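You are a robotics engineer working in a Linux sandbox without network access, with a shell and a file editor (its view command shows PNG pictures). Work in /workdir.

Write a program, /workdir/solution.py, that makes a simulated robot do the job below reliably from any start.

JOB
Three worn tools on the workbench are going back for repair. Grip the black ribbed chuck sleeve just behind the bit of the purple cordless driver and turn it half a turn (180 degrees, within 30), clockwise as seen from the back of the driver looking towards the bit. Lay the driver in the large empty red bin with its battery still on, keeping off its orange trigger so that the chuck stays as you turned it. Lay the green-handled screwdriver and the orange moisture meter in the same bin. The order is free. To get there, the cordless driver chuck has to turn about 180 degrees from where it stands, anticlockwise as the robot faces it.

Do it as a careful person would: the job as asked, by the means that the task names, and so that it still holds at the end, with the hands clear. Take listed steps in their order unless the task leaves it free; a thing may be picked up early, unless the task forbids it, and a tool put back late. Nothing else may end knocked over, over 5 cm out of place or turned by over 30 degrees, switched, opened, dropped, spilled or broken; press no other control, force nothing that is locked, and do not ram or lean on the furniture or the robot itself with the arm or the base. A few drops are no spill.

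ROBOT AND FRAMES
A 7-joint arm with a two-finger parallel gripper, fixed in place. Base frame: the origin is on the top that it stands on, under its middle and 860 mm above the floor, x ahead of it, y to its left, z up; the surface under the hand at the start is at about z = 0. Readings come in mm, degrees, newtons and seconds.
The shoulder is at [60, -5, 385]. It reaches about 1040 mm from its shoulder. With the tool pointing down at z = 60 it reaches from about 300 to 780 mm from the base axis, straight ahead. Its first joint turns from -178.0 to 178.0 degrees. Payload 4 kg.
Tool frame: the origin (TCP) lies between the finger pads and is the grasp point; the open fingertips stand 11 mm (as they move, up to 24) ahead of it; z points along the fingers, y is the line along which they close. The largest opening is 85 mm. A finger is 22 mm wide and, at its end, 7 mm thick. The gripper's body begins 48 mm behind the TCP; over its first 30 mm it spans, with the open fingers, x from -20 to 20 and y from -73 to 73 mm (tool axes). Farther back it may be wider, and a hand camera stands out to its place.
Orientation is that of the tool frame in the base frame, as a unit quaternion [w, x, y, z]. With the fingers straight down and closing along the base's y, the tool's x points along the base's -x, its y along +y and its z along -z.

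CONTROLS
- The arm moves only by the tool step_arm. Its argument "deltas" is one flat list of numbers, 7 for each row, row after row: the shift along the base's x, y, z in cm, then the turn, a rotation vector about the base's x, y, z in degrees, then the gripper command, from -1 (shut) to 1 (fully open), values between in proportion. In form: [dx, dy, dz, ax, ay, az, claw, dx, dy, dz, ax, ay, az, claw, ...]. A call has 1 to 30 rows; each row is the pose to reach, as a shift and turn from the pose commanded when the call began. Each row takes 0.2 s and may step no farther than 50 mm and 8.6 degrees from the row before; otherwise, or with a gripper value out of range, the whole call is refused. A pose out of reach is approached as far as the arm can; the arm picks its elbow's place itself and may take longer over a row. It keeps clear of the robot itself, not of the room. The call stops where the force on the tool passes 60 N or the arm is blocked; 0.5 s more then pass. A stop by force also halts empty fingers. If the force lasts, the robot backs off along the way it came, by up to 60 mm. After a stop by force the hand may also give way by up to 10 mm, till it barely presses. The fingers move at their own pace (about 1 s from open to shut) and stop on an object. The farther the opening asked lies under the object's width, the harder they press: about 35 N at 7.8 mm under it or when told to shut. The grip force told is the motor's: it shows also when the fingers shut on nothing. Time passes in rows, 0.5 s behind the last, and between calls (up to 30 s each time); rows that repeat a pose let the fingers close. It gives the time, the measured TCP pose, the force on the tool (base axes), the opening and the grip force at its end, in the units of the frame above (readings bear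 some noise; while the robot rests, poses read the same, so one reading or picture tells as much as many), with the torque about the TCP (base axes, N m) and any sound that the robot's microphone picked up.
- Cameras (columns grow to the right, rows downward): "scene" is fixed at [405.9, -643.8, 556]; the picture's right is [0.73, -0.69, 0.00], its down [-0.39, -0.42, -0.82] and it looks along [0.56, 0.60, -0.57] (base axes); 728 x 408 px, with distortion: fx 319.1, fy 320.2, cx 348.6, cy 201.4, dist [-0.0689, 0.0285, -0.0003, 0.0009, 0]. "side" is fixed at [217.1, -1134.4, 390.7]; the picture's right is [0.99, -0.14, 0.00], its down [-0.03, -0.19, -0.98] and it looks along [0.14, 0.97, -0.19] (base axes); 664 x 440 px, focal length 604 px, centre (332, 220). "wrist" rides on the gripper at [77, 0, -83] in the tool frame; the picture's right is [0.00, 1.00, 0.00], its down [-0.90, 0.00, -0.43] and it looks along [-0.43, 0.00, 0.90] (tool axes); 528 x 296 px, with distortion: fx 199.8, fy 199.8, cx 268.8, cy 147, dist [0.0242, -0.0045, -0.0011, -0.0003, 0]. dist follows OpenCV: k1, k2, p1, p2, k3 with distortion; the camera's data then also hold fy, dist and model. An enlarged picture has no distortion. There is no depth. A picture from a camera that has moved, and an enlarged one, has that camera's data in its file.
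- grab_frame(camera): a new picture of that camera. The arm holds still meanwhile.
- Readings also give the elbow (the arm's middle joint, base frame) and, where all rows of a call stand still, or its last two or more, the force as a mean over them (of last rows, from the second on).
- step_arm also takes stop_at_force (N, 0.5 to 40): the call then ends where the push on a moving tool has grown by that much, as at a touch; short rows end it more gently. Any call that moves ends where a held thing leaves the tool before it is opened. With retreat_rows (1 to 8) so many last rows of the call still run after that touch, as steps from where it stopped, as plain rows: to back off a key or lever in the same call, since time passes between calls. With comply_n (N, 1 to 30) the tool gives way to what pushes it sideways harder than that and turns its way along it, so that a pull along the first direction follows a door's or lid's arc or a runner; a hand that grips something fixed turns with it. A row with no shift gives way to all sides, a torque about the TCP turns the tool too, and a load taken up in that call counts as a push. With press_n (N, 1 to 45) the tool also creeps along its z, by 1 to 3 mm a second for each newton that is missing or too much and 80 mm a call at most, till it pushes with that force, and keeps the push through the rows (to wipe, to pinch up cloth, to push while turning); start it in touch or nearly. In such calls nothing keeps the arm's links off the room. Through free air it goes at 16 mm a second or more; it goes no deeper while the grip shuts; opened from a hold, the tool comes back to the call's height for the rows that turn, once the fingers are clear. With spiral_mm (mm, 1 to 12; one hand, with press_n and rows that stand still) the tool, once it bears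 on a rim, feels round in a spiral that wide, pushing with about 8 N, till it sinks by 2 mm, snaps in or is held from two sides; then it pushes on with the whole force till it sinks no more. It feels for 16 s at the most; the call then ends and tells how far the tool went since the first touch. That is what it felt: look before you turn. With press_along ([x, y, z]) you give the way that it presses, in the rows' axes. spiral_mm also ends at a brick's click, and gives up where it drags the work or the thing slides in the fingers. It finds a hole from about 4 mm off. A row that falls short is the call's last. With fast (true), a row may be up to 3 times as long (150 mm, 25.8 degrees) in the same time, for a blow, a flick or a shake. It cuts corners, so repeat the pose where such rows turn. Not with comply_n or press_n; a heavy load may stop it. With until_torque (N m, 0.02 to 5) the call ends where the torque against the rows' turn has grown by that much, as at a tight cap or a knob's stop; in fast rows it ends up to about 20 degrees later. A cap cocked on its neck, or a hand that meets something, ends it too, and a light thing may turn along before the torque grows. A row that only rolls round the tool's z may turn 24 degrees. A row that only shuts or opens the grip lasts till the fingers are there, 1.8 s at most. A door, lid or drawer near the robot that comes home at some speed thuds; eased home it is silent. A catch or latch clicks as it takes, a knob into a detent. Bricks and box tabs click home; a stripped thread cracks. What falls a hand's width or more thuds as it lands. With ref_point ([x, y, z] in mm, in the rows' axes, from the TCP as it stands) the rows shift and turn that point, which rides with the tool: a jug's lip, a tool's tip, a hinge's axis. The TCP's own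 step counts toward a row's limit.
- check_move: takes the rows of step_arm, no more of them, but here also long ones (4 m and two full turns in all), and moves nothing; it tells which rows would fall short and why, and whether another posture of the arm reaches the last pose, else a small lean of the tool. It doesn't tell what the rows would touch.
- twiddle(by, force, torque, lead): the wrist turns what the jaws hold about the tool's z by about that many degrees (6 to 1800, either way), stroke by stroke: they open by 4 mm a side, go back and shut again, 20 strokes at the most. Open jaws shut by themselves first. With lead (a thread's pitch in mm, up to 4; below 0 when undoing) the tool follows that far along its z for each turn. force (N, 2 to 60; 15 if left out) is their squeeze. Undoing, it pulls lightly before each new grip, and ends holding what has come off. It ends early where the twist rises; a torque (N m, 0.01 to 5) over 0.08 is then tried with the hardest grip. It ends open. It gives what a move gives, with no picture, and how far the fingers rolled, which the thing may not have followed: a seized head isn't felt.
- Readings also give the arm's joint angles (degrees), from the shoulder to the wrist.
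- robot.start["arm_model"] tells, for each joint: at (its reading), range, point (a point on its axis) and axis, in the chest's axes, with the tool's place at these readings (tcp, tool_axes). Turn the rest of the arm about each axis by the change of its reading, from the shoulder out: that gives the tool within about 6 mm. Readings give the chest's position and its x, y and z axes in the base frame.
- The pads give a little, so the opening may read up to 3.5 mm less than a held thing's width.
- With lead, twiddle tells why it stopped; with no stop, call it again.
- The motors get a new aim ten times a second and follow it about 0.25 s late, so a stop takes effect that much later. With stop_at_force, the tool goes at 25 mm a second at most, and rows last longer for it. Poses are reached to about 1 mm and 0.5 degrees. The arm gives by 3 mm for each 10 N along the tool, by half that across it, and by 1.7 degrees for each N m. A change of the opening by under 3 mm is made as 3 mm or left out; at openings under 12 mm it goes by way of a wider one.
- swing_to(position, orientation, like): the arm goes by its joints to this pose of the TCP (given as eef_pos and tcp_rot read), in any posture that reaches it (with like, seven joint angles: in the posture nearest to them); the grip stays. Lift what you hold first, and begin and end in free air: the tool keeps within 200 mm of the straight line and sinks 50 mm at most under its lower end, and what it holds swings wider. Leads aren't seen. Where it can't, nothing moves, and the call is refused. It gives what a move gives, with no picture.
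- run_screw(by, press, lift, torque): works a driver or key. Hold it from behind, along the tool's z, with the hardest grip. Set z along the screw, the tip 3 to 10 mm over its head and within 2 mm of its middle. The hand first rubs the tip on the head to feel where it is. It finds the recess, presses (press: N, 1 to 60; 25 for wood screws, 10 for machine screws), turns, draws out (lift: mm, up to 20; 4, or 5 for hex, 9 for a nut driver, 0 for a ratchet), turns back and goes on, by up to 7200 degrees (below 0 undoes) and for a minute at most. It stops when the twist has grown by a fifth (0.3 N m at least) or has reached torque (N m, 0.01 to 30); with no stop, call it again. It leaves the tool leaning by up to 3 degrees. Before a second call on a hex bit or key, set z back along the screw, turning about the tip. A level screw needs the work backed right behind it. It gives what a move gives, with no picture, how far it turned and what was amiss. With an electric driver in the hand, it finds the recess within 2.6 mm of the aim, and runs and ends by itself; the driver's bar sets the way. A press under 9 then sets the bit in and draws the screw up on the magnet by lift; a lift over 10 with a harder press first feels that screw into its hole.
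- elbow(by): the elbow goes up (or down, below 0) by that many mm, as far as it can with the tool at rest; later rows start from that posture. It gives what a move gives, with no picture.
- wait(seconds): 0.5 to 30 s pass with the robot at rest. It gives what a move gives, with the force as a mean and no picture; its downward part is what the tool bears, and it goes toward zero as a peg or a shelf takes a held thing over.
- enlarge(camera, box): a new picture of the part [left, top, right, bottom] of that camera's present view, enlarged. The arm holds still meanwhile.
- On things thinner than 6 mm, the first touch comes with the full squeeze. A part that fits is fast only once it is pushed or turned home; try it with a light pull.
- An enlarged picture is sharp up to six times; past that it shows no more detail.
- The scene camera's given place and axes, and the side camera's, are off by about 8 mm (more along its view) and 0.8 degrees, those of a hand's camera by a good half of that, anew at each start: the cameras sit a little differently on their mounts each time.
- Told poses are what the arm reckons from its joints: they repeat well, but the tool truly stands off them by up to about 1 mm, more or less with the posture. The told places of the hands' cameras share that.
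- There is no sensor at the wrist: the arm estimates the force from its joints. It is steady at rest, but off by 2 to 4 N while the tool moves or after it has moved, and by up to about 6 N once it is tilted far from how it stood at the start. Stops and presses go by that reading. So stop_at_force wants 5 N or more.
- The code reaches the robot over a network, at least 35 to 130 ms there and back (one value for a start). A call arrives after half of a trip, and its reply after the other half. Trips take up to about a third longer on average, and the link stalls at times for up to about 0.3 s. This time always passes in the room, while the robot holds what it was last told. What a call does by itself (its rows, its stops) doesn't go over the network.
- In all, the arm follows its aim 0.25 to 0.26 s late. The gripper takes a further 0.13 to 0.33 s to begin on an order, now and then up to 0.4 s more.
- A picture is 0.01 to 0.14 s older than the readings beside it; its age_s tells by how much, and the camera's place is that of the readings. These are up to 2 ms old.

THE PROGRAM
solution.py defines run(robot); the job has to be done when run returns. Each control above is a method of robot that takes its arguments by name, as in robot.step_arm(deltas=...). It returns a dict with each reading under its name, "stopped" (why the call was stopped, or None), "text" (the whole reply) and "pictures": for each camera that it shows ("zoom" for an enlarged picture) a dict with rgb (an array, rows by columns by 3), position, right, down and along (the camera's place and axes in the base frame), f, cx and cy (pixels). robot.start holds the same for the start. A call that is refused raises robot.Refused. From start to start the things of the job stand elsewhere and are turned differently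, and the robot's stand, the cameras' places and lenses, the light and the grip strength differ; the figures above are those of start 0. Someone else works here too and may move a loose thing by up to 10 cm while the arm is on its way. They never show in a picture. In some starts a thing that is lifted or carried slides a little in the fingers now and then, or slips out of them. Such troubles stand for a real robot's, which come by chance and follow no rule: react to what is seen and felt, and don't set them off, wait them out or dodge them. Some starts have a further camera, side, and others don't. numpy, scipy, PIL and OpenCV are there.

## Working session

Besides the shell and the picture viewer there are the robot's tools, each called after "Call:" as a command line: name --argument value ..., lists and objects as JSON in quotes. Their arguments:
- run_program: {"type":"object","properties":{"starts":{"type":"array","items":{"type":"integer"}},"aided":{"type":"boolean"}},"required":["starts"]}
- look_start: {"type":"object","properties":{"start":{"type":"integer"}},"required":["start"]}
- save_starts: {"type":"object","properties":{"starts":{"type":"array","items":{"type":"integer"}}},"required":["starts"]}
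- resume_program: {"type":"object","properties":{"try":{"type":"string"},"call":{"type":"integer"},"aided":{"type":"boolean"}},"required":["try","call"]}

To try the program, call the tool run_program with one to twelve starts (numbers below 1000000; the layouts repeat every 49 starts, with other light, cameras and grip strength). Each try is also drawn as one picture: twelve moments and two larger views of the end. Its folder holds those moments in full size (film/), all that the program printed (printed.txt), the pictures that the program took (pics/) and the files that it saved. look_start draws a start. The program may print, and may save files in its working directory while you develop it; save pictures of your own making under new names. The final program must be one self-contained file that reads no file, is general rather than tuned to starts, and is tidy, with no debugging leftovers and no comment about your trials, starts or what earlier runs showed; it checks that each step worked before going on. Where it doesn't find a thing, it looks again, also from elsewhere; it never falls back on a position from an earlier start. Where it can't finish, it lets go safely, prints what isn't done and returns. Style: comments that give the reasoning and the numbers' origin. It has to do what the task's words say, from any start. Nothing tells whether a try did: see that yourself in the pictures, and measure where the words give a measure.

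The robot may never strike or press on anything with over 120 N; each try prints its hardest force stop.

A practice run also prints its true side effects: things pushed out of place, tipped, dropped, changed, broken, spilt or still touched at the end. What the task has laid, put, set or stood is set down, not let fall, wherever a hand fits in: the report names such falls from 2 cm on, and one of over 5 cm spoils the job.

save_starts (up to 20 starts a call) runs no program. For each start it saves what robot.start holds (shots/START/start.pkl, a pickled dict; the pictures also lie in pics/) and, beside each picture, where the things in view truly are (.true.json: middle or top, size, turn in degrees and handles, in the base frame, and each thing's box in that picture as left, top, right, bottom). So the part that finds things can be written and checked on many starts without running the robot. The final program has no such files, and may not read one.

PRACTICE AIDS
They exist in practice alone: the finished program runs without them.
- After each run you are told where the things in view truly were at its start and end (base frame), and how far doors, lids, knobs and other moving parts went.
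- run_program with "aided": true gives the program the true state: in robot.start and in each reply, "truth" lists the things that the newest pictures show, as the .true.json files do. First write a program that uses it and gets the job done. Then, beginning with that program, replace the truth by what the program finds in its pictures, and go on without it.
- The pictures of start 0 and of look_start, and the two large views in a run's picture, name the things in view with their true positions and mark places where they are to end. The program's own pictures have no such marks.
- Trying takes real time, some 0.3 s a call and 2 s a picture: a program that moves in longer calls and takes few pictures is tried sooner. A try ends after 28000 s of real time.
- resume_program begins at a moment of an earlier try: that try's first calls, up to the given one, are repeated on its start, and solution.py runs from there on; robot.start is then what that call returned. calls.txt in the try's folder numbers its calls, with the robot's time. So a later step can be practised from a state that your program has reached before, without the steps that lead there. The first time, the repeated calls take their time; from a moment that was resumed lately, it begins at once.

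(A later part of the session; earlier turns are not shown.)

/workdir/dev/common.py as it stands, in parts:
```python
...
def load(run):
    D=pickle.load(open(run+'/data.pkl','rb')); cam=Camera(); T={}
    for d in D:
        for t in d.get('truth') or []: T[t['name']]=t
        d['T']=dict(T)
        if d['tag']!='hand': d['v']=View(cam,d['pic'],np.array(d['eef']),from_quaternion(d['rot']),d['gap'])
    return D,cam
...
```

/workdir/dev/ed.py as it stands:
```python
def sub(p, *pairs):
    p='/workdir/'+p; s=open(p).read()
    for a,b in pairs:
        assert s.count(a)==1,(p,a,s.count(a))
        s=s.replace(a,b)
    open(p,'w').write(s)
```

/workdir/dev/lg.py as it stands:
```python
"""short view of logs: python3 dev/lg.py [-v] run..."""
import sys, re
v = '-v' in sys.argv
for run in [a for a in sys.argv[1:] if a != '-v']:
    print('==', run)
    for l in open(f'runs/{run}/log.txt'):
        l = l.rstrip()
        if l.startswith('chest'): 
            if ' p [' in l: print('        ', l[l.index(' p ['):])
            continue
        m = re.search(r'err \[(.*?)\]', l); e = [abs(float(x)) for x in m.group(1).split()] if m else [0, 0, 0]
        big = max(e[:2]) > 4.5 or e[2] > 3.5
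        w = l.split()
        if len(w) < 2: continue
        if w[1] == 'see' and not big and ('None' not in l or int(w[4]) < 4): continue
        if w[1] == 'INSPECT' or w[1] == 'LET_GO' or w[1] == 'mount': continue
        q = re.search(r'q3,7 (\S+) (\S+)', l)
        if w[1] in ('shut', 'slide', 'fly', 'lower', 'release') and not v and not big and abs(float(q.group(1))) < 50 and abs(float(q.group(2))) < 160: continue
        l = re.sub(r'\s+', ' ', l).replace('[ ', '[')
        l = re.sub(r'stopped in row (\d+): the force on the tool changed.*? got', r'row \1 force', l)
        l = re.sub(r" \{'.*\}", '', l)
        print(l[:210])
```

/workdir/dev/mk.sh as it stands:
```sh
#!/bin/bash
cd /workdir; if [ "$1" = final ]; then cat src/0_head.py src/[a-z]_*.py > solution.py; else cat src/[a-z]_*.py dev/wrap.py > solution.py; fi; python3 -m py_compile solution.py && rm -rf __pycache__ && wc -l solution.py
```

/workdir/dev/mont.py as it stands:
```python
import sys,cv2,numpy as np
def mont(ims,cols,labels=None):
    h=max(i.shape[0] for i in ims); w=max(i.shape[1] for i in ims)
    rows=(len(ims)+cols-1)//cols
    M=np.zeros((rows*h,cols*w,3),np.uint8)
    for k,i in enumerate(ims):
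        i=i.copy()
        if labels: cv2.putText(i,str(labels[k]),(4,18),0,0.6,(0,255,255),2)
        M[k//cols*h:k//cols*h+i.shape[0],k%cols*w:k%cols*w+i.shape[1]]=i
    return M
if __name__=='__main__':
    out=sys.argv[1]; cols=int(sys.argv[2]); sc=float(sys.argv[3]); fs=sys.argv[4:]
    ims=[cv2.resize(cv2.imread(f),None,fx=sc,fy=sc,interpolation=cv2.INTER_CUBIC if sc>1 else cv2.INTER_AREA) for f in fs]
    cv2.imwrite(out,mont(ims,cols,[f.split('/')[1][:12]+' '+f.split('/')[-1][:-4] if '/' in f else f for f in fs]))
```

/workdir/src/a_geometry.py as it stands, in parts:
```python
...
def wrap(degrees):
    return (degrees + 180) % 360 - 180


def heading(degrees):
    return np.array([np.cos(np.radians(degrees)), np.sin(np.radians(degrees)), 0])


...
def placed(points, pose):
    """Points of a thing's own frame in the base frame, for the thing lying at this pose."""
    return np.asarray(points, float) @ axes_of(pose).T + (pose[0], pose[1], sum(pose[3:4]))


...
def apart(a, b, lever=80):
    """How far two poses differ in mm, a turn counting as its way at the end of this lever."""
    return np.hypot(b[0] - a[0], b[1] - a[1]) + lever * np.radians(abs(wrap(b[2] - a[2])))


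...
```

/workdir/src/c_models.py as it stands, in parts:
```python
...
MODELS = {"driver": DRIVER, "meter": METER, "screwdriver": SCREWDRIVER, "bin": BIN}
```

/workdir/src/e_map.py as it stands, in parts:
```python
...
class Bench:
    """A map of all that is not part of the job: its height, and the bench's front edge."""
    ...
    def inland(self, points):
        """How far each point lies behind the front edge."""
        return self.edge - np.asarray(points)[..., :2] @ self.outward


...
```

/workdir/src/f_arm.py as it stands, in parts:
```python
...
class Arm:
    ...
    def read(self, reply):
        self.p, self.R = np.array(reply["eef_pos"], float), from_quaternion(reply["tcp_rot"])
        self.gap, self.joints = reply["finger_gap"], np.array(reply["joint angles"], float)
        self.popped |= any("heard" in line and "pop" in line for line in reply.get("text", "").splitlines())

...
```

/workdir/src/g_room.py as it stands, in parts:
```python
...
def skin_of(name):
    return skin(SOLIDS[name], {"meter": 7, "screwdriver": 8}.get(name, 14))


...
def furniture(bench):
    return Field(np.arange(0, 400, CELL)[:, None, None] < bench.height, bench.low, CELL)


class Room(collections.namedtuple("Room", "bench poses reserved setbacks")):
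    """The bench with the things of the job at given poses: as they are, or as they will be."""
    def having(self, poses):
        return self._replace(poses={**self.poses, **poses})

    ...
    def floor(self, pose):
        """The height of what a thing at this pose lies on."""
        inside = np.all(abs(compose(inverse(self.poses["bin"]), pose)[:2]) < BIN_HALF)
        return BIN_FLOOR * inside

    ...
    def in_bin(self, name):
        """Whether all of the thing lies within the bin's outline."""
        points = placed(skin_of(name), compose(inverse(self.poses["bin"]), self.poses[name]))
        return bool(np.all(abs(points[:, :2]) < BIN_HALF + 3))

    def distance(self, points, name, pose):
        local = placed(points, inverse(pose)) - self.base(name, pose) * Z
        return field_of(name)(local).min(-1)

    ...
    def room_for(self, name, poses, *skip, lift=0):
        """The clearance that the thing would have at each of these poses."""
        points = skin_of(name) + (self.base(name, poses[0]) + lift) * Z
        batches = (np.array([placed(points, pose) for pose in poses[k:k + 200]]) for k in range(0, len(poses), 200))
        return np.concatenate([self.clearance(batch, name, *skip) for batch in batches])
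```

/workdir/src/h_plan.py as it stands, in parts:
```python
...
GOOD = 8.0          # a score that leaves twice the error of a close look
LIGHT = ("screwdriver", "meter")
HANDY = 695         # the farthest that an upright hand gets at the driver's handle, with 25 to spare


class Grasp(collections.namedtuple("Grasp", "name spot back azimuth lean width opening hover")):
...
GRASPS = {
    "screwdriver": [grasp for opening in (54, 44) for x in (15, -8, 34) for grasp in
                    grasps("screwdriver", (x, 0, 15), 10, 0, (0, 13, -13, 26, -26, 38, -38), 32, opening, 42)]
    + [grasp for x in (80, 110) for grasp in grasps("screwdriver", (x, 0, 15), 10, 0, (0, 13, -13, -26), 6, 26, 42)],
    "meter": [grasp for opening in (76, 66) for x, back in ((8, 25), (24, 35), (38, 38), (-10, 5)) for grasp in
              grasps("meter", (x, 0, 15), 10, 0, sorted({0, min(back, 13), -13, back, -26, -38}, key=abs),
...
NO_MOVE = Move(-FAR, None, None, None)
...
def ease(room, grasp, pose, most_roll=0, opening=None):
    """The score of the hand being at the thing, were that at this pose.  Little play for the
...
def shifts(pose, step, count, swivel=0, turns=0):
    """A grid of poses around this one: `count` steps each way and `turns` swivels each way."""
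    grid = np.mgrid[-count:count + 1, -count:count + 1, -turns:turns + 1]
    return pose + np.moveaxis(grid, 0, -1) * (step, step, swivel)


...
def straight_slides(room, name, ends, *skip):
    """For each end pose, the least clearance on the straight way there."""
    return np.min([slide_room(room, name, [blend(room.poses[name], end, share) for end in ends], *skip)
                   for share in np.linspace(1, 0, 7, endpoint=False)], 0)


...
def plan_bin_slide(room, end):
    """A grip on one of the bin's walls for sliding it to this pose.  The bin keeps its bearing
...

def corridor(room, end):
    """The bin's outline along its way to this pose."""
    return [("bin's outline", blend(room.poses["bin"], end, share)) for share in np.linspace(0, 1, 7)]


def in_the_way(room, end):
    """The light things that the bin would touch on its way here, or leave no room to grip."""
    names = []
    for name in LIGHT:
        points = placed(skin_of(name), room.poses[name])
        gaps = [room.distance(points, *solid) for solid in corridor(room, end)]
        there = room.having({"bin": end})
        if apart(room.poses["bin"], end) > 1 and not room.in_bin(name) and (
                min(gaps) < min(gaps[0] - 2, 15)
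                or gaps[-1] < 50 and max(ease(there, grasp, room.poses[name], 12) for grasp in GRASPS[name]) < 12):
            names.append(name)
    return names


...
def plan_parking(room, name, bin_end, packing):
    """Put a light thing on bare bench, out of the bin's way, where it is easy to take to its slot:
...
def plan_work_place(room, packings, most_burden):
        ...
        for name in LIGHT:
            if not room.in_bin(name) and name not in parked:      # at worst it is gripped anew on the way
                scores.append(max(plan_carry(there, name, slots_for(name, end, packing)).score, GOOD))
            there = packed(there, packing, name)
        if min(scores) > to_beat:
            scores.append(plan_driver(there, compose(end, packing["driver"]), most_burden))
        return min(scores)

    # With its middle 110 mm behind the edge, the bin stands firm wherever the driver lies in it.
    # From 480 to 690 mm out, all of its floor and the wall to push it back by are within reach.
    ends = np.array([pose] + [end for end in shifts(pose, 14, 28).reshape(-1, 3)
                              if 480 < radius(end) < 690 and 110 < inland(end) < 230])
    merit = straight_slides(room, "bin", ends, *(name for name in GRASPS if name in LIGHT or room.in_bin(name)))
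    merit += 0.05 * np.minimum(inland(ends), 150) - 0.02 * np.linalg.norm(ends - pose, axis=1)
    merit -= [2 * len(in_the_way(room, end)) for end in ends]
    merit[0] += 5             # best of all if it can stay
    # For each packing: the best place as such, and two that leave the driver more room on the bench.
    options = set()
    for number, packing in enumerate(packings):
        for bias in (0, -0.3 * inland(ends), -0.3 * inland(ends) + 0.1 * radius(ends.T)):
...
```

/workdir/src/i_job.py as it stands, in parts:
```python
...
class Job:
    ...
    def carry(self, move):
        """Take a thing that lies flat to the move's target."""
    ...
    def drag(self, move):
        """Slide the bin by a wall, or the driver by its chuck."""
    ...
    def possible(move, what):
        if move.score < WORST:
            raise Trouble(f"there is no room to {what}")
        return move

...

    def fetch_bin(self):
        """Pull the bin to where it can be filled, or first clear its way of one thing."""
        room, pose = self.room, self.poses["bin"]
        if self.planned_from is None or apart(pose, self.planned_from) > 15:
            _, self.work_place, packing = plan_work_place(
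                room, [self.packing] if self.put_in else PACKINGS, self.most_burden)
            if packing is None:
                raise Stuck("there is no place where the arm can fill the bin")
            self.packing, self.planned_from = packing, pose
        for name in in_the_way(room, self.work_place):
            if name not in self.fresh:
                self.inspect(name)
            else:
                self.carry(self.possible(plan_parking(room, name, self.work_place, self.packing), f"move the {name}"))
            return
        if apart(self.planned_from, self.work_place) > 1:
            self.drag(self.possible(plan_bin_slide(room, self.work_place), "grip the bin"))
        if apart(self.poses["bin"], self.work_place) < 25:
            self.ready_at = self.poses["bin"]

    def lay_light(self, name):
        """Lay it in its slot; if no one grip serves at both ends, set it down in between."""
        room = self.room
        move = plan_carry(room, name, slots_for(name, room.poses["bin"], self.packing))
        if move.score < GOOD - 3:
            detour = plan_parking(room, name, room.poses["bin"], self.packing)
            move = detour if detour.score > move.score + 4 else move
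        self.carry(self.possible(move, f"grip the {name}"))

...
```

```bash
cd /workdir && python3 dev/lg.py 034_start250 | grep -vE 'EXAMINE|TROUBLE' | cut -c1-190 | head -64; python3 dev/lg.py 034_start352 | grep -E -B2 -A3 'fingers are' | cut -c1-200
```

```text
== 034_start250
 0 SURVEY #0
 87 WORK PLACE 41.112567678894266 [680.1 -40.9 -92.4] [4] 5s
 87 CARRY #40 score 14 screwdriver spot [15 0] az 0 lean 0 open 54 way 1 to [438.5 23.8 -63.9] target [438.5 23.8 -93.9]
 145 DRAG #61 score 24 bin spot [-0. -168.] az 360 lean 0 open 30 way 2 to [680.1 -40.9 -92.4] target None
 175 CARRY #75 score 12 screwdriver spot [15 0] az 0 lean -13 open 44 way 1 to [439.3 20.3 -94. ] target [791.1 -0.5 142.1]
 191 see screwdriver pic 26 None
 191 SEARCH #84 screwdriver
 198 CARRY #90 score -6 screwdriver spot [15 0] az 0 lean -13 open 54 way 1 to [469.6 83.2 -93.9] target [791.1 -0.5 142.1]
 214 stop: row 4 force p [467.8, 68.2, 49.5] F [0.4, -1.0, -1.5] q [-7.0, 50.7, -9.8, 114.9, -20.1, 14.9, -73.7] gap 54.0
 215 stop: row 2 force p [469.1, 68.2, 49.5] F [-0.4, -0.2, 0.9] q [-7.5, 50.8, -10.3, 115.3, -20.3, 14.0, -73.2] gap 54.0
 221 see meter pic 30 [523.5 334.4 -155.5] err [0.8 0.3 -4.5] z14 tilt0
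 237 ASKEW screwdriver pic 34 None flat [469.5 81.7 -93.9 0. ] true [466.0, 27.0, 15.0] tilt 0 [0.0, 31.0] 1s
 237 CARRY #116 score -6 screwdriver spot [15 0] az 180 lean 13 open 54 way 1 to [469.5 81.7 -93.9] target [792.9 -0.6 142.1]
 256 stop: row 4 force p [469.6, 62.2, 49.9] F [-0.3, 0.7, 0.4] q [-29.6, 60.9, -43.1, 113.8, 61.9, 27.2, 32.4] gap 54.0
 257 stop: row 2 force p [469.1, 62.1, 49.3] F [0.6, -0.1, -1.4] q [-29.0, 60.4, -41.9, 114.5, 62.8, 25.8, 31.2] gap 54.0
 280 ASKEW screwdriver pic 40 None flat [469.6 83.2 -93.9 0. ] true [466.0, 27.0, 15.0] tilt 0 [0.0, 31.0] 1s
 280 CARRY #142 score -6 screwdriver spot [15 0] az 180 lean 13 open 54 way 1 to [469.6 83.2 -93.9] target [793.7 -0.6 142.1]
 306 stop: row 4 force p [469.2, 61.9, 49.5] F [-0.9, -0.2, 1.8] q [-8.4, 50.9, -10.1, 114.7, -20.4, 15.2, 107.9] gap 54.0
 308 stop: row 2 force p [469.4, 61.6, 48.6] F [-0.7, -0.3, 0.1] q [-8.5, 51.0, -10.3, 114.9, -20.1, 14.6, 107.6] gap 54.0
 338 ASKEW screwdriver pic 46 None flat [469.5 82.5 -93.9 0. ] true [466.0, 27.0, 15.0] tilt 0 [0.0, 31.0] 1s
 338 CARRY #174 score -8 screwdriver spot [15 0] az 0 lean -26 open 54 way 1 to [469.5 82.5 -93.9] target [795.4 -1.2 141.9]
 356 stop: row 4 force p [467.8, 63.7, 53.0] F [-1.2, 0.6, 1.4] q [-28.3, 57.2, -26.0, 113.9, -14.6, 16.2, -67.5] gap 54.0
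 357 stop: row 2 force p [468.0, 63.9, 52.3] F [-1.4, -1.0, 2.3] q [-28.8, 57.4, -26.4, 114.5, -14.7, 15.0, -66.8] gap 54.3
 381 ASKEW screwdriver pic 52 None flat [469.5 82.5 -95. 0. ] true [466.0, 27.0, 15.0] tilt 0 [0.0, 31.0] 1s
 381 CARRY #200 score -8 screwdriver spot [15 0] az 0 lean -26 open 54 way 1 to [469.5 82.5 -95. ] target [795.4 -0.8 141.9]
 400 stop: row 4 force p [468.5, 64.6, 52.7] F [-0.7, -0.7, 0.4] q [-28.6, 57.4, -26.5, 114.2, -13.8, 15.4, -68.5] gap 54.0
 401 stop: row 2 force p [467.5, 64.8, 52.2] F [-0.9, -0.1, -0.8] q [-28.6, 57.4, -26.6, 114.6, -14.0, 14.7, -68.1] gap 54.0
 425 ASKEW screwdriver pic 58 None flat [469.5 82.5 -93.9 0. ] true [466.0, 27.0, 15.0] tilt 0 [0.0, 31.0] 1s
 425 CARRY #226 score -9 screwdriver spot [15 0] az 0 lean -38 open 54 way 1 to [469.5 82.5 -93.9] target [795.4 -0.4 141.9]
 443 stop: row 3 force p [467.7, 61.6, 57.3] F [-1.4, 0.1, 0.6] q [-41.9, 65.2, -34.7, 111.3, -13.7, 21.2, -58.8] gap 54.0
 445 stop: row 2 force p [468.0, 61.6, 57.0] F [0.7, 0.0, -0.4] q [-41.7, 65.0, -34.6, 111.7, -14.1, 20.4, -58.7] gap 54.0
 470 ASKEW screwdriver pic 64 None flat [469.5 81.7 -94.2 0. ] true [466.0, 27.0, 15.0] tilt 0 [0.0, 31.0] 1s
 470 CARRY #252 score -9 screwdriver spot [15 0] az 0 lean -38 open 54 way 1 to [469.5 81.7 -94.2] target [795.6 -1. 141.6]
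 488 stop: row 3 force p [468.5, 61.7, 57.9] F [-0.6, -0.4, 1.7] q [-44.2, 67.1, -38.6, 110.6, -2.3, 21.4, -69.4] gap 54.0
 489 stop: row 2 force p [467.7, 61.8, 57.1] F [-0.7, -1.3, 0.6] q [-44.3, 67.1, -38.6, 111.2, -2.4, 20.4, -68.8] gap 54.0
 514 ASKEW screwdriver pic 70 None flat [469.6 83.2 -94.7 0. ] true [466.0, 27.0, 15.0] tilt 0 [0.0, 31.0] 1s
 514 CARRY #278 score -5 screwdriver spot [15 0] az 0 lean 0 open 54 way 1 to [469.6 83.2 -94.7] target [439.6 83.2 -94.7]
 530 stop: row 4 force p [468.8, 70.3, 45.8] F [0.4, -0.7, -0.6] q [-0.2, 51.3, -14.1, 112.6, 33.6, 20.0, -134.6] gap 54.0
 531 stop: row 2 force p [468.5, 69.9, 45.2] F [1.3, -0.8, -0.2] q [0.7, 51.0, -12.9, 113.3, 33.5, 18.7, -135.0] gap 54.0
 554 ASKEW screwdriver pic 76 None flat [469.6 82.9 -94.2 0. ] true [466.0, 27.0, 15.0] tilt 0 [0.0, 31.0] 1s
 554 CARRY #304 score -5 screwdriver spot [15 0] az 0 lean 0 open 54 way 1 to [469.6 82.9 -94.2] target [439.6 82.9 -94.2]
 571 stop: row 4 force p [468.8, 71.0, 45.6] F [0.8, -1.7, -0.7] q [-1.2, 51.6, -15.6, 112.5, 35.9, 20.7, -136.7] gap 54.0
 572 stop: row 2 force p [468.2, 71.6, 44.2] F [0.3, 0.5, -1.5] q [0.3, 51.3, -13.8, 113.3, 35.8, 18.8, -137.5] gap 54.0
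 595 ASKEW screwdriver pic 82 None flat [468.8 82.9 -93.4 0. ] true [466.0, 27.0, 15.0] tilt 0 [0.0, 31.0] 1s
 595 CARRY #330 score -5 screwdriver spot [15 0] az 180 lean 0 open 54 way 1 to [468.8 82.9 -93.4] target [438.8 82.9 -93.4]
 622 stop: row 5 force p [468.8, 64.3, 42.6] F [0.3, -0.4, -0.8] q [8.2, 50.2, -0.9, 113.7, 2.9, 15.5, 74.7] gap 54.0
 623 stop: row 2 force p [468.8, 64.4, 41.6] F [0.9, -0.6, -1.0] q [8.1, 50.4, -1.0, 113.3, 3.0, 15.9, 74.6] gap 54.0
 648 ASKEW screwdriver pic 88 None flat [470. 83.2 -94.5 0. ] true [466.0, 27.0, 15.0] tilt 0 [0.0, 31.0] 1s
 648 CARRY #359 score -8 screwdriver spot [34 0] az 0 lean 0 open 44 way 1 to [470. 83.2 -94.5] target [802.1 -2.3 141.3]
 710 CARRY #383 score 17 meter spot [8 0] az 180 lean 0 open 76 way 3 to [523.5 310.4 -151.3] target [680.4 20.1 -49.9]
 741 stop: row 6 force p [687.7, 11.6, 30.3] F [-0.3, -0.8, 1.0] q [-2.7, 68.3, -8.0, 62.4, 9.4, 50.1, 124.1] gap 56.0
 758 DRAG #406 score 25 driver spot [110 85] az 0 lean 0 open 57 way 2 to [622.1 384.9 -180. ] target None
 897 TURN_CHUCK #435
 942 CARRY #456 score 19 driver spot [0 -2] az 264 lean 24 open 72 way 4 to [588.9 345. -204. ] target [685.9 -108.8 87.1]
 1008 see driver pic 105 [685.8 -111. 87.9] err [-4.6 1. -0.4] z136 tilt90
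 1024 DRAG #481 score 19 bin spot [20. -168.] az 360 lean 0 open 30 way 2 to [771.7 -46. -93.9] target None
 1076 END turned 180.12890443947276 true 179.0 home [777.7 -41.3 -92.4] cpu 137
 285 see bin pic 38 [-27.5 -628. 89.9] err [6. -2.4 0.9]
 289 stop: stopped in row 7: the held thing left the tool; the commanded pose is now the measured one p [-137.7, -690.8, 63.5] F [1.4, -0.4, -1.1] q [-121.2, 72.0, -13.0, 53.6, -16.9, 46.7, -99.6] gap
 290 TROUBLE the fingers are 0 mm apart, which is not the meter
 302 EXAMINE #145 bin
 302 EXAMINE #145 meter
 314 ASKEW meter pic 42 None flat [-121.4 -709.9 151.1 4. ] true [-122.0, -711.0, 18.0] tilt 0 [4.0, 32.0] 8s
```

```bash
cd /workdir && cat dev/r6.py; python3 dev/r6.py 034_start250:27 034_start250:28 034_start250:29 034_start250:32; grep -n "see screwdriver" runs/034_start250/log.txt | sed -n 8,16p; python3 dev/lg.py -v 034_start352 | sed -n '/ 2[4-9][0-9] /p;/ 3[0-6][0-9] /p' | cut -c1-190 | head -20
```

```text
# python3 dev/r6.py run:pic ...   true green / fit red
from common import *
ims=[]; cache={}
for a in sys.argv[1:]:
    run,k=a.split(':'); k=int(k)
    if run not in cache: cache[run]=loadrun('runs/'+run)
    d=cache[run][0][k]; it=[]
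    for name,last,h,r,aa,poses,held in d.get('located',[]):
        it+=[(name,d['true'][name],h,(0,255,0)),(name,r,h,(0,0,255))]
        at=d['true'][name] if d['true'][name] is not None else r if r is not None else last
        if at is not None:
            v=d['v']
            if name=='bin': v=v.behind([placed(part,poses[t])+(max(d['p'][2]-37,0) if t==held else 4)*Z for t in TOOLS if t in poses for part in SOLIDS[t]])
            s,c,seen=tally(v,name,raised(at,h))
            print(a,name,'quality at truth',np.array(quality([v],name,raised(at,h))),'seen %.2f'%seen,{COLOURS[i]:(round(s[i]/c[i],2),int(c[i])) for i in range(len(c)) if c[i]})
    if d.get('askew') and d['askew'][2] is not None: it.append((d['askew'][0],d['askew'][2],0,(255,0,255)))
    im=shown(d['v'],it,1.2); cv2.putText(im,a,(5,20),0,.6,(255,0,0),2); ims.append(im)
cv2.imwrite('dev/m1.png',grid(ims,2))
034_start250:27 screwdriver quality at truth [0.47 0.62] seen 0.62 {'green': (np.float64(0.71), 87), 'dark or green': (np.float64(0.51), 231), 'steel': (np.float64(0.27), 154)}
034_start250:28 screwdriver quality at truth [0.58 1.  ] seen 1.00 {'green': (np.float64(0.61), 313), 'dark or green': (np.float64(0.67), 1220), 'steel': (np.float64(0.25), 366)}
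034_start250:29 screwdriver quality at truth [0.71 0.9 ] seen 0.90 {'green': (np.float64(0.85), 1258), 'dark or green': (np.float64(0.72), 2818), 'steel': (np.float64(0.53), 1071)}
41:  184      see screwdriver pic 25 [470.9  82.9 -96.1] err [-0.   1.9 -2.1] z15 tilt0
45:  191      see screwdriver pic 26 None 
47:  194      see screwdriver pic 27 [468.   82.6 -92.1] err [ 0.5 -1.   1.9] z15 tilt0
48:  198      see screwdriver pic 28 [469.6  83.2 -93.9] err [-0.3  0.5  0.1] z15 tilt0
50:  211      see screwdriver pic 29 [468.9  85.2 -93.9] err [-2.1 -0.2  0.1] z15 tilt0
60:  226      see screwdriver pic 31 [469.5  81.7 -93.9] err [1.2 0.5 0.1] z15 tilt0
64:  253      see screwdriver pic 35 [470.1  79.8 -93.9] err [3.1 1.3 0.1] z15 tilt0
74:  268      see screwdriver pic 37 [469.6  83.2 -93.9] err [-0.3  0.5  0.1] z15 tilt0
78:  304      see screwdriver pic 41 [470.   79.1 -93.9] err [3.8 1.3 0.1] z15 tilt0
 241 lower p [-43. -684. 32.4] att [-37.9 13.3 0.2] F [0.3, 0.6, 0.6] gap 32.8 q3,7 -43 50 M [-0.08, -0.17, -0.09] err [-4.1 0.5 -0.8] z20 tilt4
 243 release p [-42.8 -684.3 31.2] att [-38.5 12.8 0.2] F [-0.4, 1.2, -1.0] gap 46.4 q3,7 -43 49 M [-0.27, -0.25, -0.08]
 255 CARRY #125 score -8 meter spot [24 0] az 0 lean -26 open 66 way 1 to [73.6 -248.5 -85.2] target [-120.8 -709.8 130.4]
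 273 shut p [74.4 -274.5 26.2] att [-85. -25.9 -0.2] F [-0.3, 0.0, 1.6] gap 56.1 q3,7 -28 -34 M [-0.25, -0.14, -0.05] err [-3.2 0.3 0. ] z14 tilt0
 273 slide p [74.4 -274.5 26.2] att [-85. -25.9 -0.2] F [-0.3, 0.0, 1.6] gap 56.1 q3,7 -28 -34 M [-0.25, -0.14, -0.05] err [-4. 0.3 -1. ] z14 tilt0
 285 fly p [-140. -687.6 127.6] att [131.4 -26. 0. ] F [0.4, 0.0, -2.8] gap 56.1 q3,7 -13 -103 M [0.02, -0.3, -0.1] err [-5.7 -0.2 -0.6] z95 tilt0
 285 SLID meter by 21 [-0.4 0. ] expected z 116 err [-2. -0.2 -0.6] z95 tilt0
 285 see bin pic 38 [-27.5 -628. 89.9] err [6. -2.4 0.9]
 289 stop: stopped in row 7: the held thing left the tool; the commanded pose is now the measured one p [-137.7, -690.8, 63.5] F [1.4, -0.4, -1.1] q [-121.2, 72.0, -13.0, 53.6, -16.9, 46.7, 
 290 TROUBLE the fingers are 0 mm apart, which is not the meter
 293 release p [-137.1 -690.7 61.1] att [131.5 -25.8 0.1] F [-0.3, -0.5, -1.7] gap 70.8 q3,7 -13 -100 M [-0.02, -0.17, 0.07]
 302 EXAMINE #145 bin
 302 EXAMINE #145 meter
 314 ASKEW meter pic 42 None flat [-121.4 -709.9 151.1 4. ] true [-122.0, -711.0, 18.0] tilt 0 [4.0, 32.0] 8s
 314 CARRY #156 score 4 meter spot [8 0] az 0 lean -13 open 76 way 1 to [-121.4 -709.9 151.1] target [-120.4 -709.8 130.4]
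 343 shut p [-127.8 -706.4 29.5] att [150.8 -13. -0.3] F [0.0, 1.2, -1.0] gap 56.1 q3,7 -9 -97 M [-0.21, -0.22, -0.1] err [-1.9 0.1 0.6] z18 tilt0
 343 slide p [-127.8 -706.4 29.5] att [150.8 -13. -0.3] F [0.0, 1.2, -1.0] gap 56.1 q3,7 -9 -97 M [-0.21, -0.22, -0.1] err [-2.5 -2.1 1.4] z18 tilt0
 347 fly p [-129.4 -703.2 127.6] att [129.9 -12.8 0.1] F [-0.3, 0.3, -2.5] gap 56.1 q3,7 -8 -119 M [-0.16, -0.15, -0.19] err [-3. -2.5 0.5] z116 tilt0
 347 see bin pic 45 [-29.1 -628. 90.2] err [6. -0.7 1.2]
 351 stop: row 5 force p [-127.8, -705.2, 92.6] F [-0.3, 1.5, -1.3] q [-112.2, 72.1, -7.4, 41.2, -5.6, 59.8, -117.0] gap 56.1
```

View /workdir/dev/m1.png

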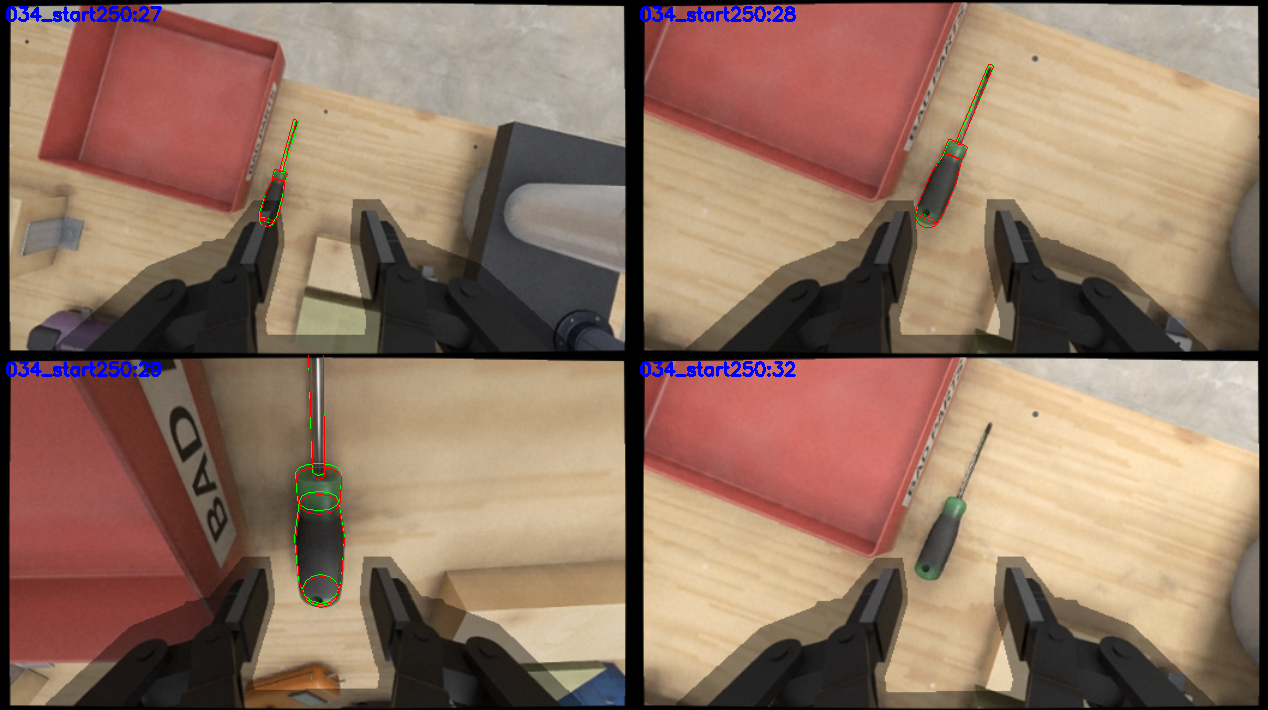

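```bash
cd /workdir && for r in runs/02[3589]* runs/03[234]*; do grep -hE "CARRY.*score (-[0-9]+|[0-3]) " $r/log.txt | head -2 | sed "s|^|$(basename $r) |" | cut -c1-120; done; echo; ls -d runs/02[3589]* runs/03[234]* | wc -l; cat dev/common.py | head -40
```

```text
025_start1   226 CARRY #93 score 3 meter spot [8 0] az 180 lean 0 open 76 way 1 to [ 708.7 -309.2  103.9] target [ 523.2
025_start24   232 CARRY #90 score 3 meter spot [38  0] az 180 lean 13 open 76 way 1 to [ 769.9 -350.7  135.9] target [ 4
025_start9   202 CARRY #91 score -1 meter spot [38  0] az 0 lean -13 open 66 way 1 to [  74.2 -249.4  -85.5] target [  1
028_start31   174 CARRY #75 score 3 meter spot [38  0] az 0 lean -13 open 76 way 1 to [370.5 392.2  -1.3] target [460.5 
028_start31   910 CARRY #352 score 3 driver spot [ 0 -2] az 84 lean 19 open 72 way 3 to [600.1  91.1  46.3] target [620.
028_start9   206 CARRY #94 score -6 meter spot [38  0] az 0 lean -26 open 66 way 1 to [  74.2 -248.9  -85.5] target [  -
034_start250   198 CARRY #90 score -6 screwdriver spot [15  0] az 0 lean -13 open 54 way 1 to [469.6  83.2 -93.9] target
034_start250   237 CARRY #116 score -6 screwdriver spot [15  0] az 180 lean 13 open 54 way 1 to [469.5  81.7 -93.9] targ
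034_start352   255 CARRY #125 score -8 meter spot [24  0] az 0 lean -26 open 66 way 1 to [  73.6 -248.5  -85.2] target [

52
import pickle,sys,time,glob
import numpy as np
np.set_printoptions(precision=2,suppress=True,linewidth=200)
for f in sorted(glob.glob('src/[a-z]_*.py')): exec(compile(open(f).read(),f,'exec'))
from mont import mont
def load(run):
    D=pickle.load(open(run+'/data.pkl','rb')); cam=Camera(); T={}
    for d in D:
        for t in d.get('truth') or []: T[t['name']]=t
        d['T']=dict(T)
        if d['tag']!='hand': d['v']=View(cam,d['pic'],np.array(d['eef']),from_quaternion(d['rot']),d['gap'])
    return D,cam
RUNS=['runs/009_start%d'%s for s in (7,9,10,24,33,37)]
def bgr(a): return np.clip(a,0,255).astype(np.uint8)[:,:,::-1].copy()
def loadc(run):
    D,cam=load(run); w,m=pickle.load(open('dev/calib.pkl','rb'))[run]; cam.wood=w; cam.set_mount(m); return D,cam
def tpose(T,n):
    if n=='driver':
        c=T['cordless driver chuck']; a=bearing(c['axis']); return compose((c['pivot'][0],c['pivot'][1],a),(-99,-85,0))
    if n=='meter':
        t=T['moisture meter']; return np.array([*t['centre'][:2],wrap(t['yaw']+90)])
    if n=='screwdriver':
        t=T['cross screwdriver']; return np.array([*t['handles'][0][:2],t['yaw']])
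    t=T['bad parts bin']; return np.array([*t['top'][:2],t['yaw']])
def ortho(v,pose,z,xr,yr,s=3,step=20):
    gx,gy=np.meshgrid(np.arange(xr[0],xr[1],1/s),np.arange(yr[1],yr[0],-1/s))
    im=bgr(v.sample(v.rgb,placed(np.dstack([gx,gy,gx*0+z]),pose))*1.15)
    for x in range(xr[0],xr[1],step):
        for y in range(yr[1],yr[0],-step):
            cv2.circle(im,(int((x-xr[0])*s),int((yr[1]-y)*s)),2 if x%100==0 and y%100==0 else 1,(0,0,255) if x==0 or y==0 else (0,255,255),-1)
    cv2.putText(im,'z%d cam %s'%(z,placed(v.place,inverse(pose)).round()),(4,14),0,.5,(255,0,0),1)
    return im
def loadrun(run):
    D=pickle.load(open(run+'/data.pkl','rb')); cam=Camera(); cam.__dict__.update(D['cam'])
    bench=None
    if D['bench']: bench=Bench.__new__(Bench); bench.__dict__.update(D['bench'])
    for d in D['data']: d['v']=View(cam,d['pic'],d['p'],d['R'],d['gap'])
    return D['data'],cam,bench
def outline(im,v,name,pose,h,col,s):
    for c,part in MODELS[name]:
```

```bash
cd /workdir && cat > dev/m1.py <<'EOF'
# jumps of light things seen between two pictures while not handled: clearance afterwards
from common import *
import re
out=[]
for run in sorted(glob.glob('runs/02[3589]*')+glob.glob('runs/03[1234]*')):
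    try: D=pickle.load(open(run+'/data.pkl','rb'))
    except Exception: continue
    if not D['bench']: continue
    bench=Bench.__new__(Bench); bench.__dict__.update(D['bench'])
    shut=[float(l.split()[0]) for l in open(run+'/log.txt') if len(l.split())>1 and l.split()[1] in('release',)]
    last={}
    for d in D['data']:
        vis={x[0] for x in d.get('located',[])}
        for n in LIGHT:
            t=d['true'][n]
            if t is None: continue
            if n in last and 20<apart(last[n],t,0)<105 and abs(wrap(t[2]-last[n][2]))<0.6 and all(d['true'][k] is not None for k in MODELS):
                x=d['T'][{'meter':'moisture meter','screwdriver':'cross screwdriver'}[n]]
                if x['centre'][2]<16:
                    room=Room(bench,dict(d['true']),[],collections.Counter()); pts=placed(skin_of(n),t)
                    gaps={k:room.distance(pts,k,d['true'][k]) for k in MODELS if k!=n}; gaps['furn']=furniture(bench)(pts).min()
                    k=min(gaps,key=gaps.get); out.append((gaps[k],k,n,run[5:],apart(last[n],t,0),max(ease(room,g,t,12) for g in GRASPS[n])))
            last[n]=t
for o in sorted(out)[:16]: print('%.0f %s %s %s moved %.0f ease %.0f'%o)
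print(len(out))
EOF
python3 dev/m1.py
```

```text
60 driver meter 023_start7 moved 61 ease 25
60 driver screwdriver 023_start11 moved 61 ease 25
60 driver screwdriver 025_start24 moved 62 ease 25
3
```

```bash
cd /workdir && python3 - <<'EOF'
s=open('dev/m1.py').read()
s=s.replace("in('release',)","in('shut',)").replace("and abs(wrap(t[2]-last[n][2]))<0.6 and","and not any(since[n]<s<=d['t'] for s in shut) and").replace("    last={}\n","    last={}; since={}\n")
s=s.replace("            last[n]=t\n","            if n not in last or apart(last[n],t)>1 or n in vis: since[n]=d['t']\n            last[n]=t\n")
s=s.replace("apart(last[n],t,0),max(","apart(last[n],t,0),wrap(t[2]-last[n][2]),max(").replace("moved %.0f ease","moved %.0f turned %.0f ease")
open('dev/m1.py','w').write(s)
EOF
python3 dev/m1.py
```

```text
-29 furn screwdriver 028_start3 moved 74 turned 1 ease -6
2 furn meter 031_start6 moved 92 turned -4 ease 0
26 bin meter 034_start49 moved 83 turned -3 ease 25
27 bin screwdriver 032_start26 moved 79 turned -1 ease 25
27 meter screwdriver 034_start149 moved 68 turned 1 ease 25
30 driver meter 034_start99 moved 62 turned 1 ease 12
31 bin screwdriver 034_start250 moved 69 turned -1 ease -3
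34 furn meter 028_start31 moved 89 turned -4 ease 25
43 bin meter 025_start3 moved 64 turned 1 ease 21
45 bin screwdriver 031_start17 moved 40 turned 21 ease 25
51 bin meter 025_start5 moved 68 turned 28 ease 25
51 bin screwdriver 032_start22 moved 60 turned -1 ease 25
53 bin screwdriver 032_start22 moved 20 turned -1 ease 25
55 furn meter 032_start21 moved 91 turned -1 ease 25
60 driver meter 023_start4 moved 22 turned 2 ease 25
60 driver meter 023_start4 moved 64 turned 1 ease 25
21
```

```bash
cd /workdir && cat > dev/m2.py <<'EOF'
# Monte Carlo: light thing moved 55-100 mm just before its grip; what hems it in?
from common import *
rng=np.random.default_rng(1); cases=[]; N=collections.Counter()
for run in sorted(glob.glob('runs/03[234]*')):
    D=pickle.load(open(run+'/data.pkl','rb')); bench=Bench.__new__(Bench); bench.__dict__.update(D['bench'])
    seen=set()
    for d in D['data']:
        for name,last,h,r,aa,poses,held in d.get('located',[]):
            if name in LIGHT and aa==(0.015,) and len(poses)==4:
                room=Room(bench,dict(poses),[],collections.Counter()); key=(name,round(poses['bin'][0]/20))
                if key in seen or room.in_bin(name): continue
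                seen.add(key)
                for _ in range(60):
                    t=poses[name]+rng.uniform(55,100)*heading(rng.uniform(0,360)); r2=room.having({name:t})
                    if r2.room_for(name,[t])[0]<22 or bench.inland(placed(skin_of(name),t)).min()<10 or r2.floor(t)>0: continue
                    N[name]+=1
                    if any(ease(r2,g,t,12)>2 for g in GRASPS[name]): continue
                    e=max(ease(r2,g,t,12) for g in GRASPS[name]); why='furn/reach'
                    for o in MODELS:
                        if o!=name and max(ease(r2.having({o:np.array([3000.,3000,0])}),g,t,12) for g in GRASPS[name])>e+4: why=o
                    N[name,why,'<-4' if e<-4 else '<2']+=1; cases.append((run,name,why,e,dict(r2.poses)))
for k in sorted(N,key=str): print(k,N[k])
pickle.dump(cases,open('dev/hemmed.pkl','wb'))
EOF
time python3 dev/m2.py
```

```text
('meter', 'bin', '<-4') 4
('meter', 'bin', '<2') 3
('screwdriver', 'bin', '<-4') 15
('screwdriver', 'bin', '<2') 6
('screwdriver', 'furn/reach', '<-4') 1
('screwdriver', 'furn/reach', '<2') 3
meter 1003
screwdriver 787
real	0m16.587s
user	0m15.690s
sys	0m0.521s
```

```bash
cd /workdir && cp -r src dev/src_bak_034 && cat > /tmp/e.py <<'EOF'
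import sys; sys.path.insert(0,'/workdir/dev')
from ed import sub
sub('src/h_plan.py',
 ('''def corridor(room, end):
''','''def best_grip(room, name):
    return max(ease(room, grasp, room.poses[name], 12) for grasp in GRASPS[name])


def plan_making_room(room, name):
    """Slide the bin away from a light thing that lies so near it that a knuckle would meet the rim.
    The knuckles stand out by 32 mm beyond the pads, so up to 40 mm will do."""
    pose, inland, now = room.poses["bin"], room.bench.inland, best_grip(room, name)
    if now > GOOD / 2 or room.in_bin(name):
        return NO_MOVE
    ends = [end for end in shifts(pose, 20, 2).reshape(-1, 3) if inland(end) > min(FIRM, inland(pose) - 1)]
    slides = straight_slides(room, "bin", ends, *filter(room.in_bin, GRASPS))
    scores = [min(slide, best_grip(room.having({"bin": end}), name)) - 0.05 * apart(pose, end)
              for slide, end in zip(slides, ends)]
    return plan_bin_slide(room, ends[np.argmax(scores)]) if max(scores) > now + GOOD / 2 else NO_MOVE


def corridor(room, end):
'''),
 ('''        there = room.having({"bin": end})
        if apart(room.poses["bin"], end) > 1 and not room.in_bin(name) and (
                min(gaps) < min(gaps[0] - 2, 15)
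                or gaps[-1] < 50 and max(ease(there, grasp, room.poses[name], 12) for grasp in GRASPS[name]) < 12):
''','''        if apart(room.poses["bin"], end) > 1 and not room.in_bin(name) and (
                min(gaps) < min(gaps[0] - 2, 15) or gaps[-1] < 50 and best_grip(room.having({"bin": end}), name) < 12):
'''),
 ('''    # With its middle 110 mm behind the edge, the bin stands firm wherever the driver lies in it.
''',''),
 ('and 110 < inland(end) < 230]','and FIRM < inland(end) < 230]'),
 ('''with 25 to spare
''','''with 25 to spare
FIRM = 110          # with its middle this far behind the bench's edge, the bin stands firm however it is filled
'''))
sub('src/i_job.py',
 ('''            else:
                self.carry(self.possible(plan_parking(room, name, self.work_place''','''            elif not self.made_room(name):
                self.carry(self.possible(plan_parking(room, name, self.work_place'''),
 ('''    def fetch_bin(self):
''','''    def made_room(self, name):
        """Whether the bin had to be slid away from a light thing, which is then done."""
        move = plan_making_room(self.room, name)
        if move.score > 0:
            self.drag(move)
        return move.score > 0

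    def fetch_bin(self):
'''),
 ('''set it down in between."""
''','''set it down in between."""
        if self.made_room(name):
            return
'''))
EOF
python3 /tmp/e.py && dev/mk.sh && awk 'length>120{print FILENAME": "FNR}' src/*.py; cat > dev/m3.py <<'EOF'
from common import *
B={}
for run,name,why,e,poses in pickle.load(open('dev/hemmed.pkl','rb')):
    if run not in B:
        D=pickle.load(open(run+'/data.pkl','rb')); B[run]=Bench.__new__(Bench); B[run].__dict__.update(D['bench'])
    room=Room(B[run],poses,[],collections.Counter()); t=time.time(); m=plan_making_room(room,name); s=''
    if m.score>0:
        r2=room.having({'bin':m.way[-1],**{n:poses[n]+m.way[-1]-poses['bin'] for n in GRASPS if room.in_bin(n)}}); s='by %s grip %.0f'%((m.way[-1]-poses['bin'])[:2],best_grip(r2,name))
    print(run[9:],name[:5],why,'%.0f -> %.0f'%(e,m.score),s,'%.0fs'%(time.time()-t))
EOF
python3 dev/m3.py
```

```text
2119 solution.py
start28 screw bin -3 -> 25 by [ 40. -20.] grip 23 2s
start28 screw bin -0 -> 25 by [ 40. -20.] grip 25 2s
start28 screw bin -5 -> 24 by [40.  0.] grip 21 2s
start28 screw bin -5 -> 24 by [40.  0.] grip 18 2s
start28 screw bin -5 -> 24 by [40.  0.] grip 25 1s
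start28 screw bin -5 -> 24 by [40.  0.] grip 21 1s
start28 screw bin -4 -> 24 by [40.  0.] grip 25 1s
start30 screw bin -5 -> 24 by [40.  0.] grip 25 2s
start30 screw bin 1 -> 24 by [20.  0.] grip 17 2s
start30 screw bin -4 -> 24 by [40.  0.] grip 25 2s
start30 screw furn/reach 2 -> -60  1s
start149 meter bin 2 -> 25 by [40.  0.] grip 25 2s
start149 meter bin -1 -> 25 by [40.  0.] grip 25 1s
start200 screw bin -5 -> 23 by [ 20. -40.] grip 21 2s
start200 screw bin -5 -> 23 by [ 20. -40.] grip 18 2s
start200 screw bin -5 -> 24 by [ 40. -20.] grip 25 2s
start200 screw bin 1 -> 24 by [40.  0.] grip 25 2s
start200 screw bin -5 -> 24 by [ 40. -40.] grip 25 2s
start200 screw bin -3 -> 24 by [40.  0.] grip 25 2s
start200 screw bin -4 -> 24 by [ 40. -40.] grip 25 2s
start301 meter bin -5 -> 24 by [40.  0.] grip 25 2s
start301 meter bin -5 -> 24 by [40.  0.] grip 25 2s
start301 meter bin -4 -> 24 by [ 40. -20.] grip 25 2s
start301 meter bin -5 -> 24 by [ 40. -20.] grip 25 2s
start352 screw bin -5 -> 25 by [  0. -40.] grip 17 1s
start352 screw bin 1 -> 25 by [  0. -40.] grip 25 1s
start352 screw bin -5 -> 25 by [  0. -40.] grip 21 1s
start352 screw bin -5 -> 25 by [  0. -40.] grip 19 1s
start49 meter bin -2 -> 25 by [40.  0.] grip 20 2s
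start506 screw furn/reach 1 -> -60  1s
start506 screw furn/reach 2 -> -60  1s
start562 screw furn/reach -11 -> -60  1s
```

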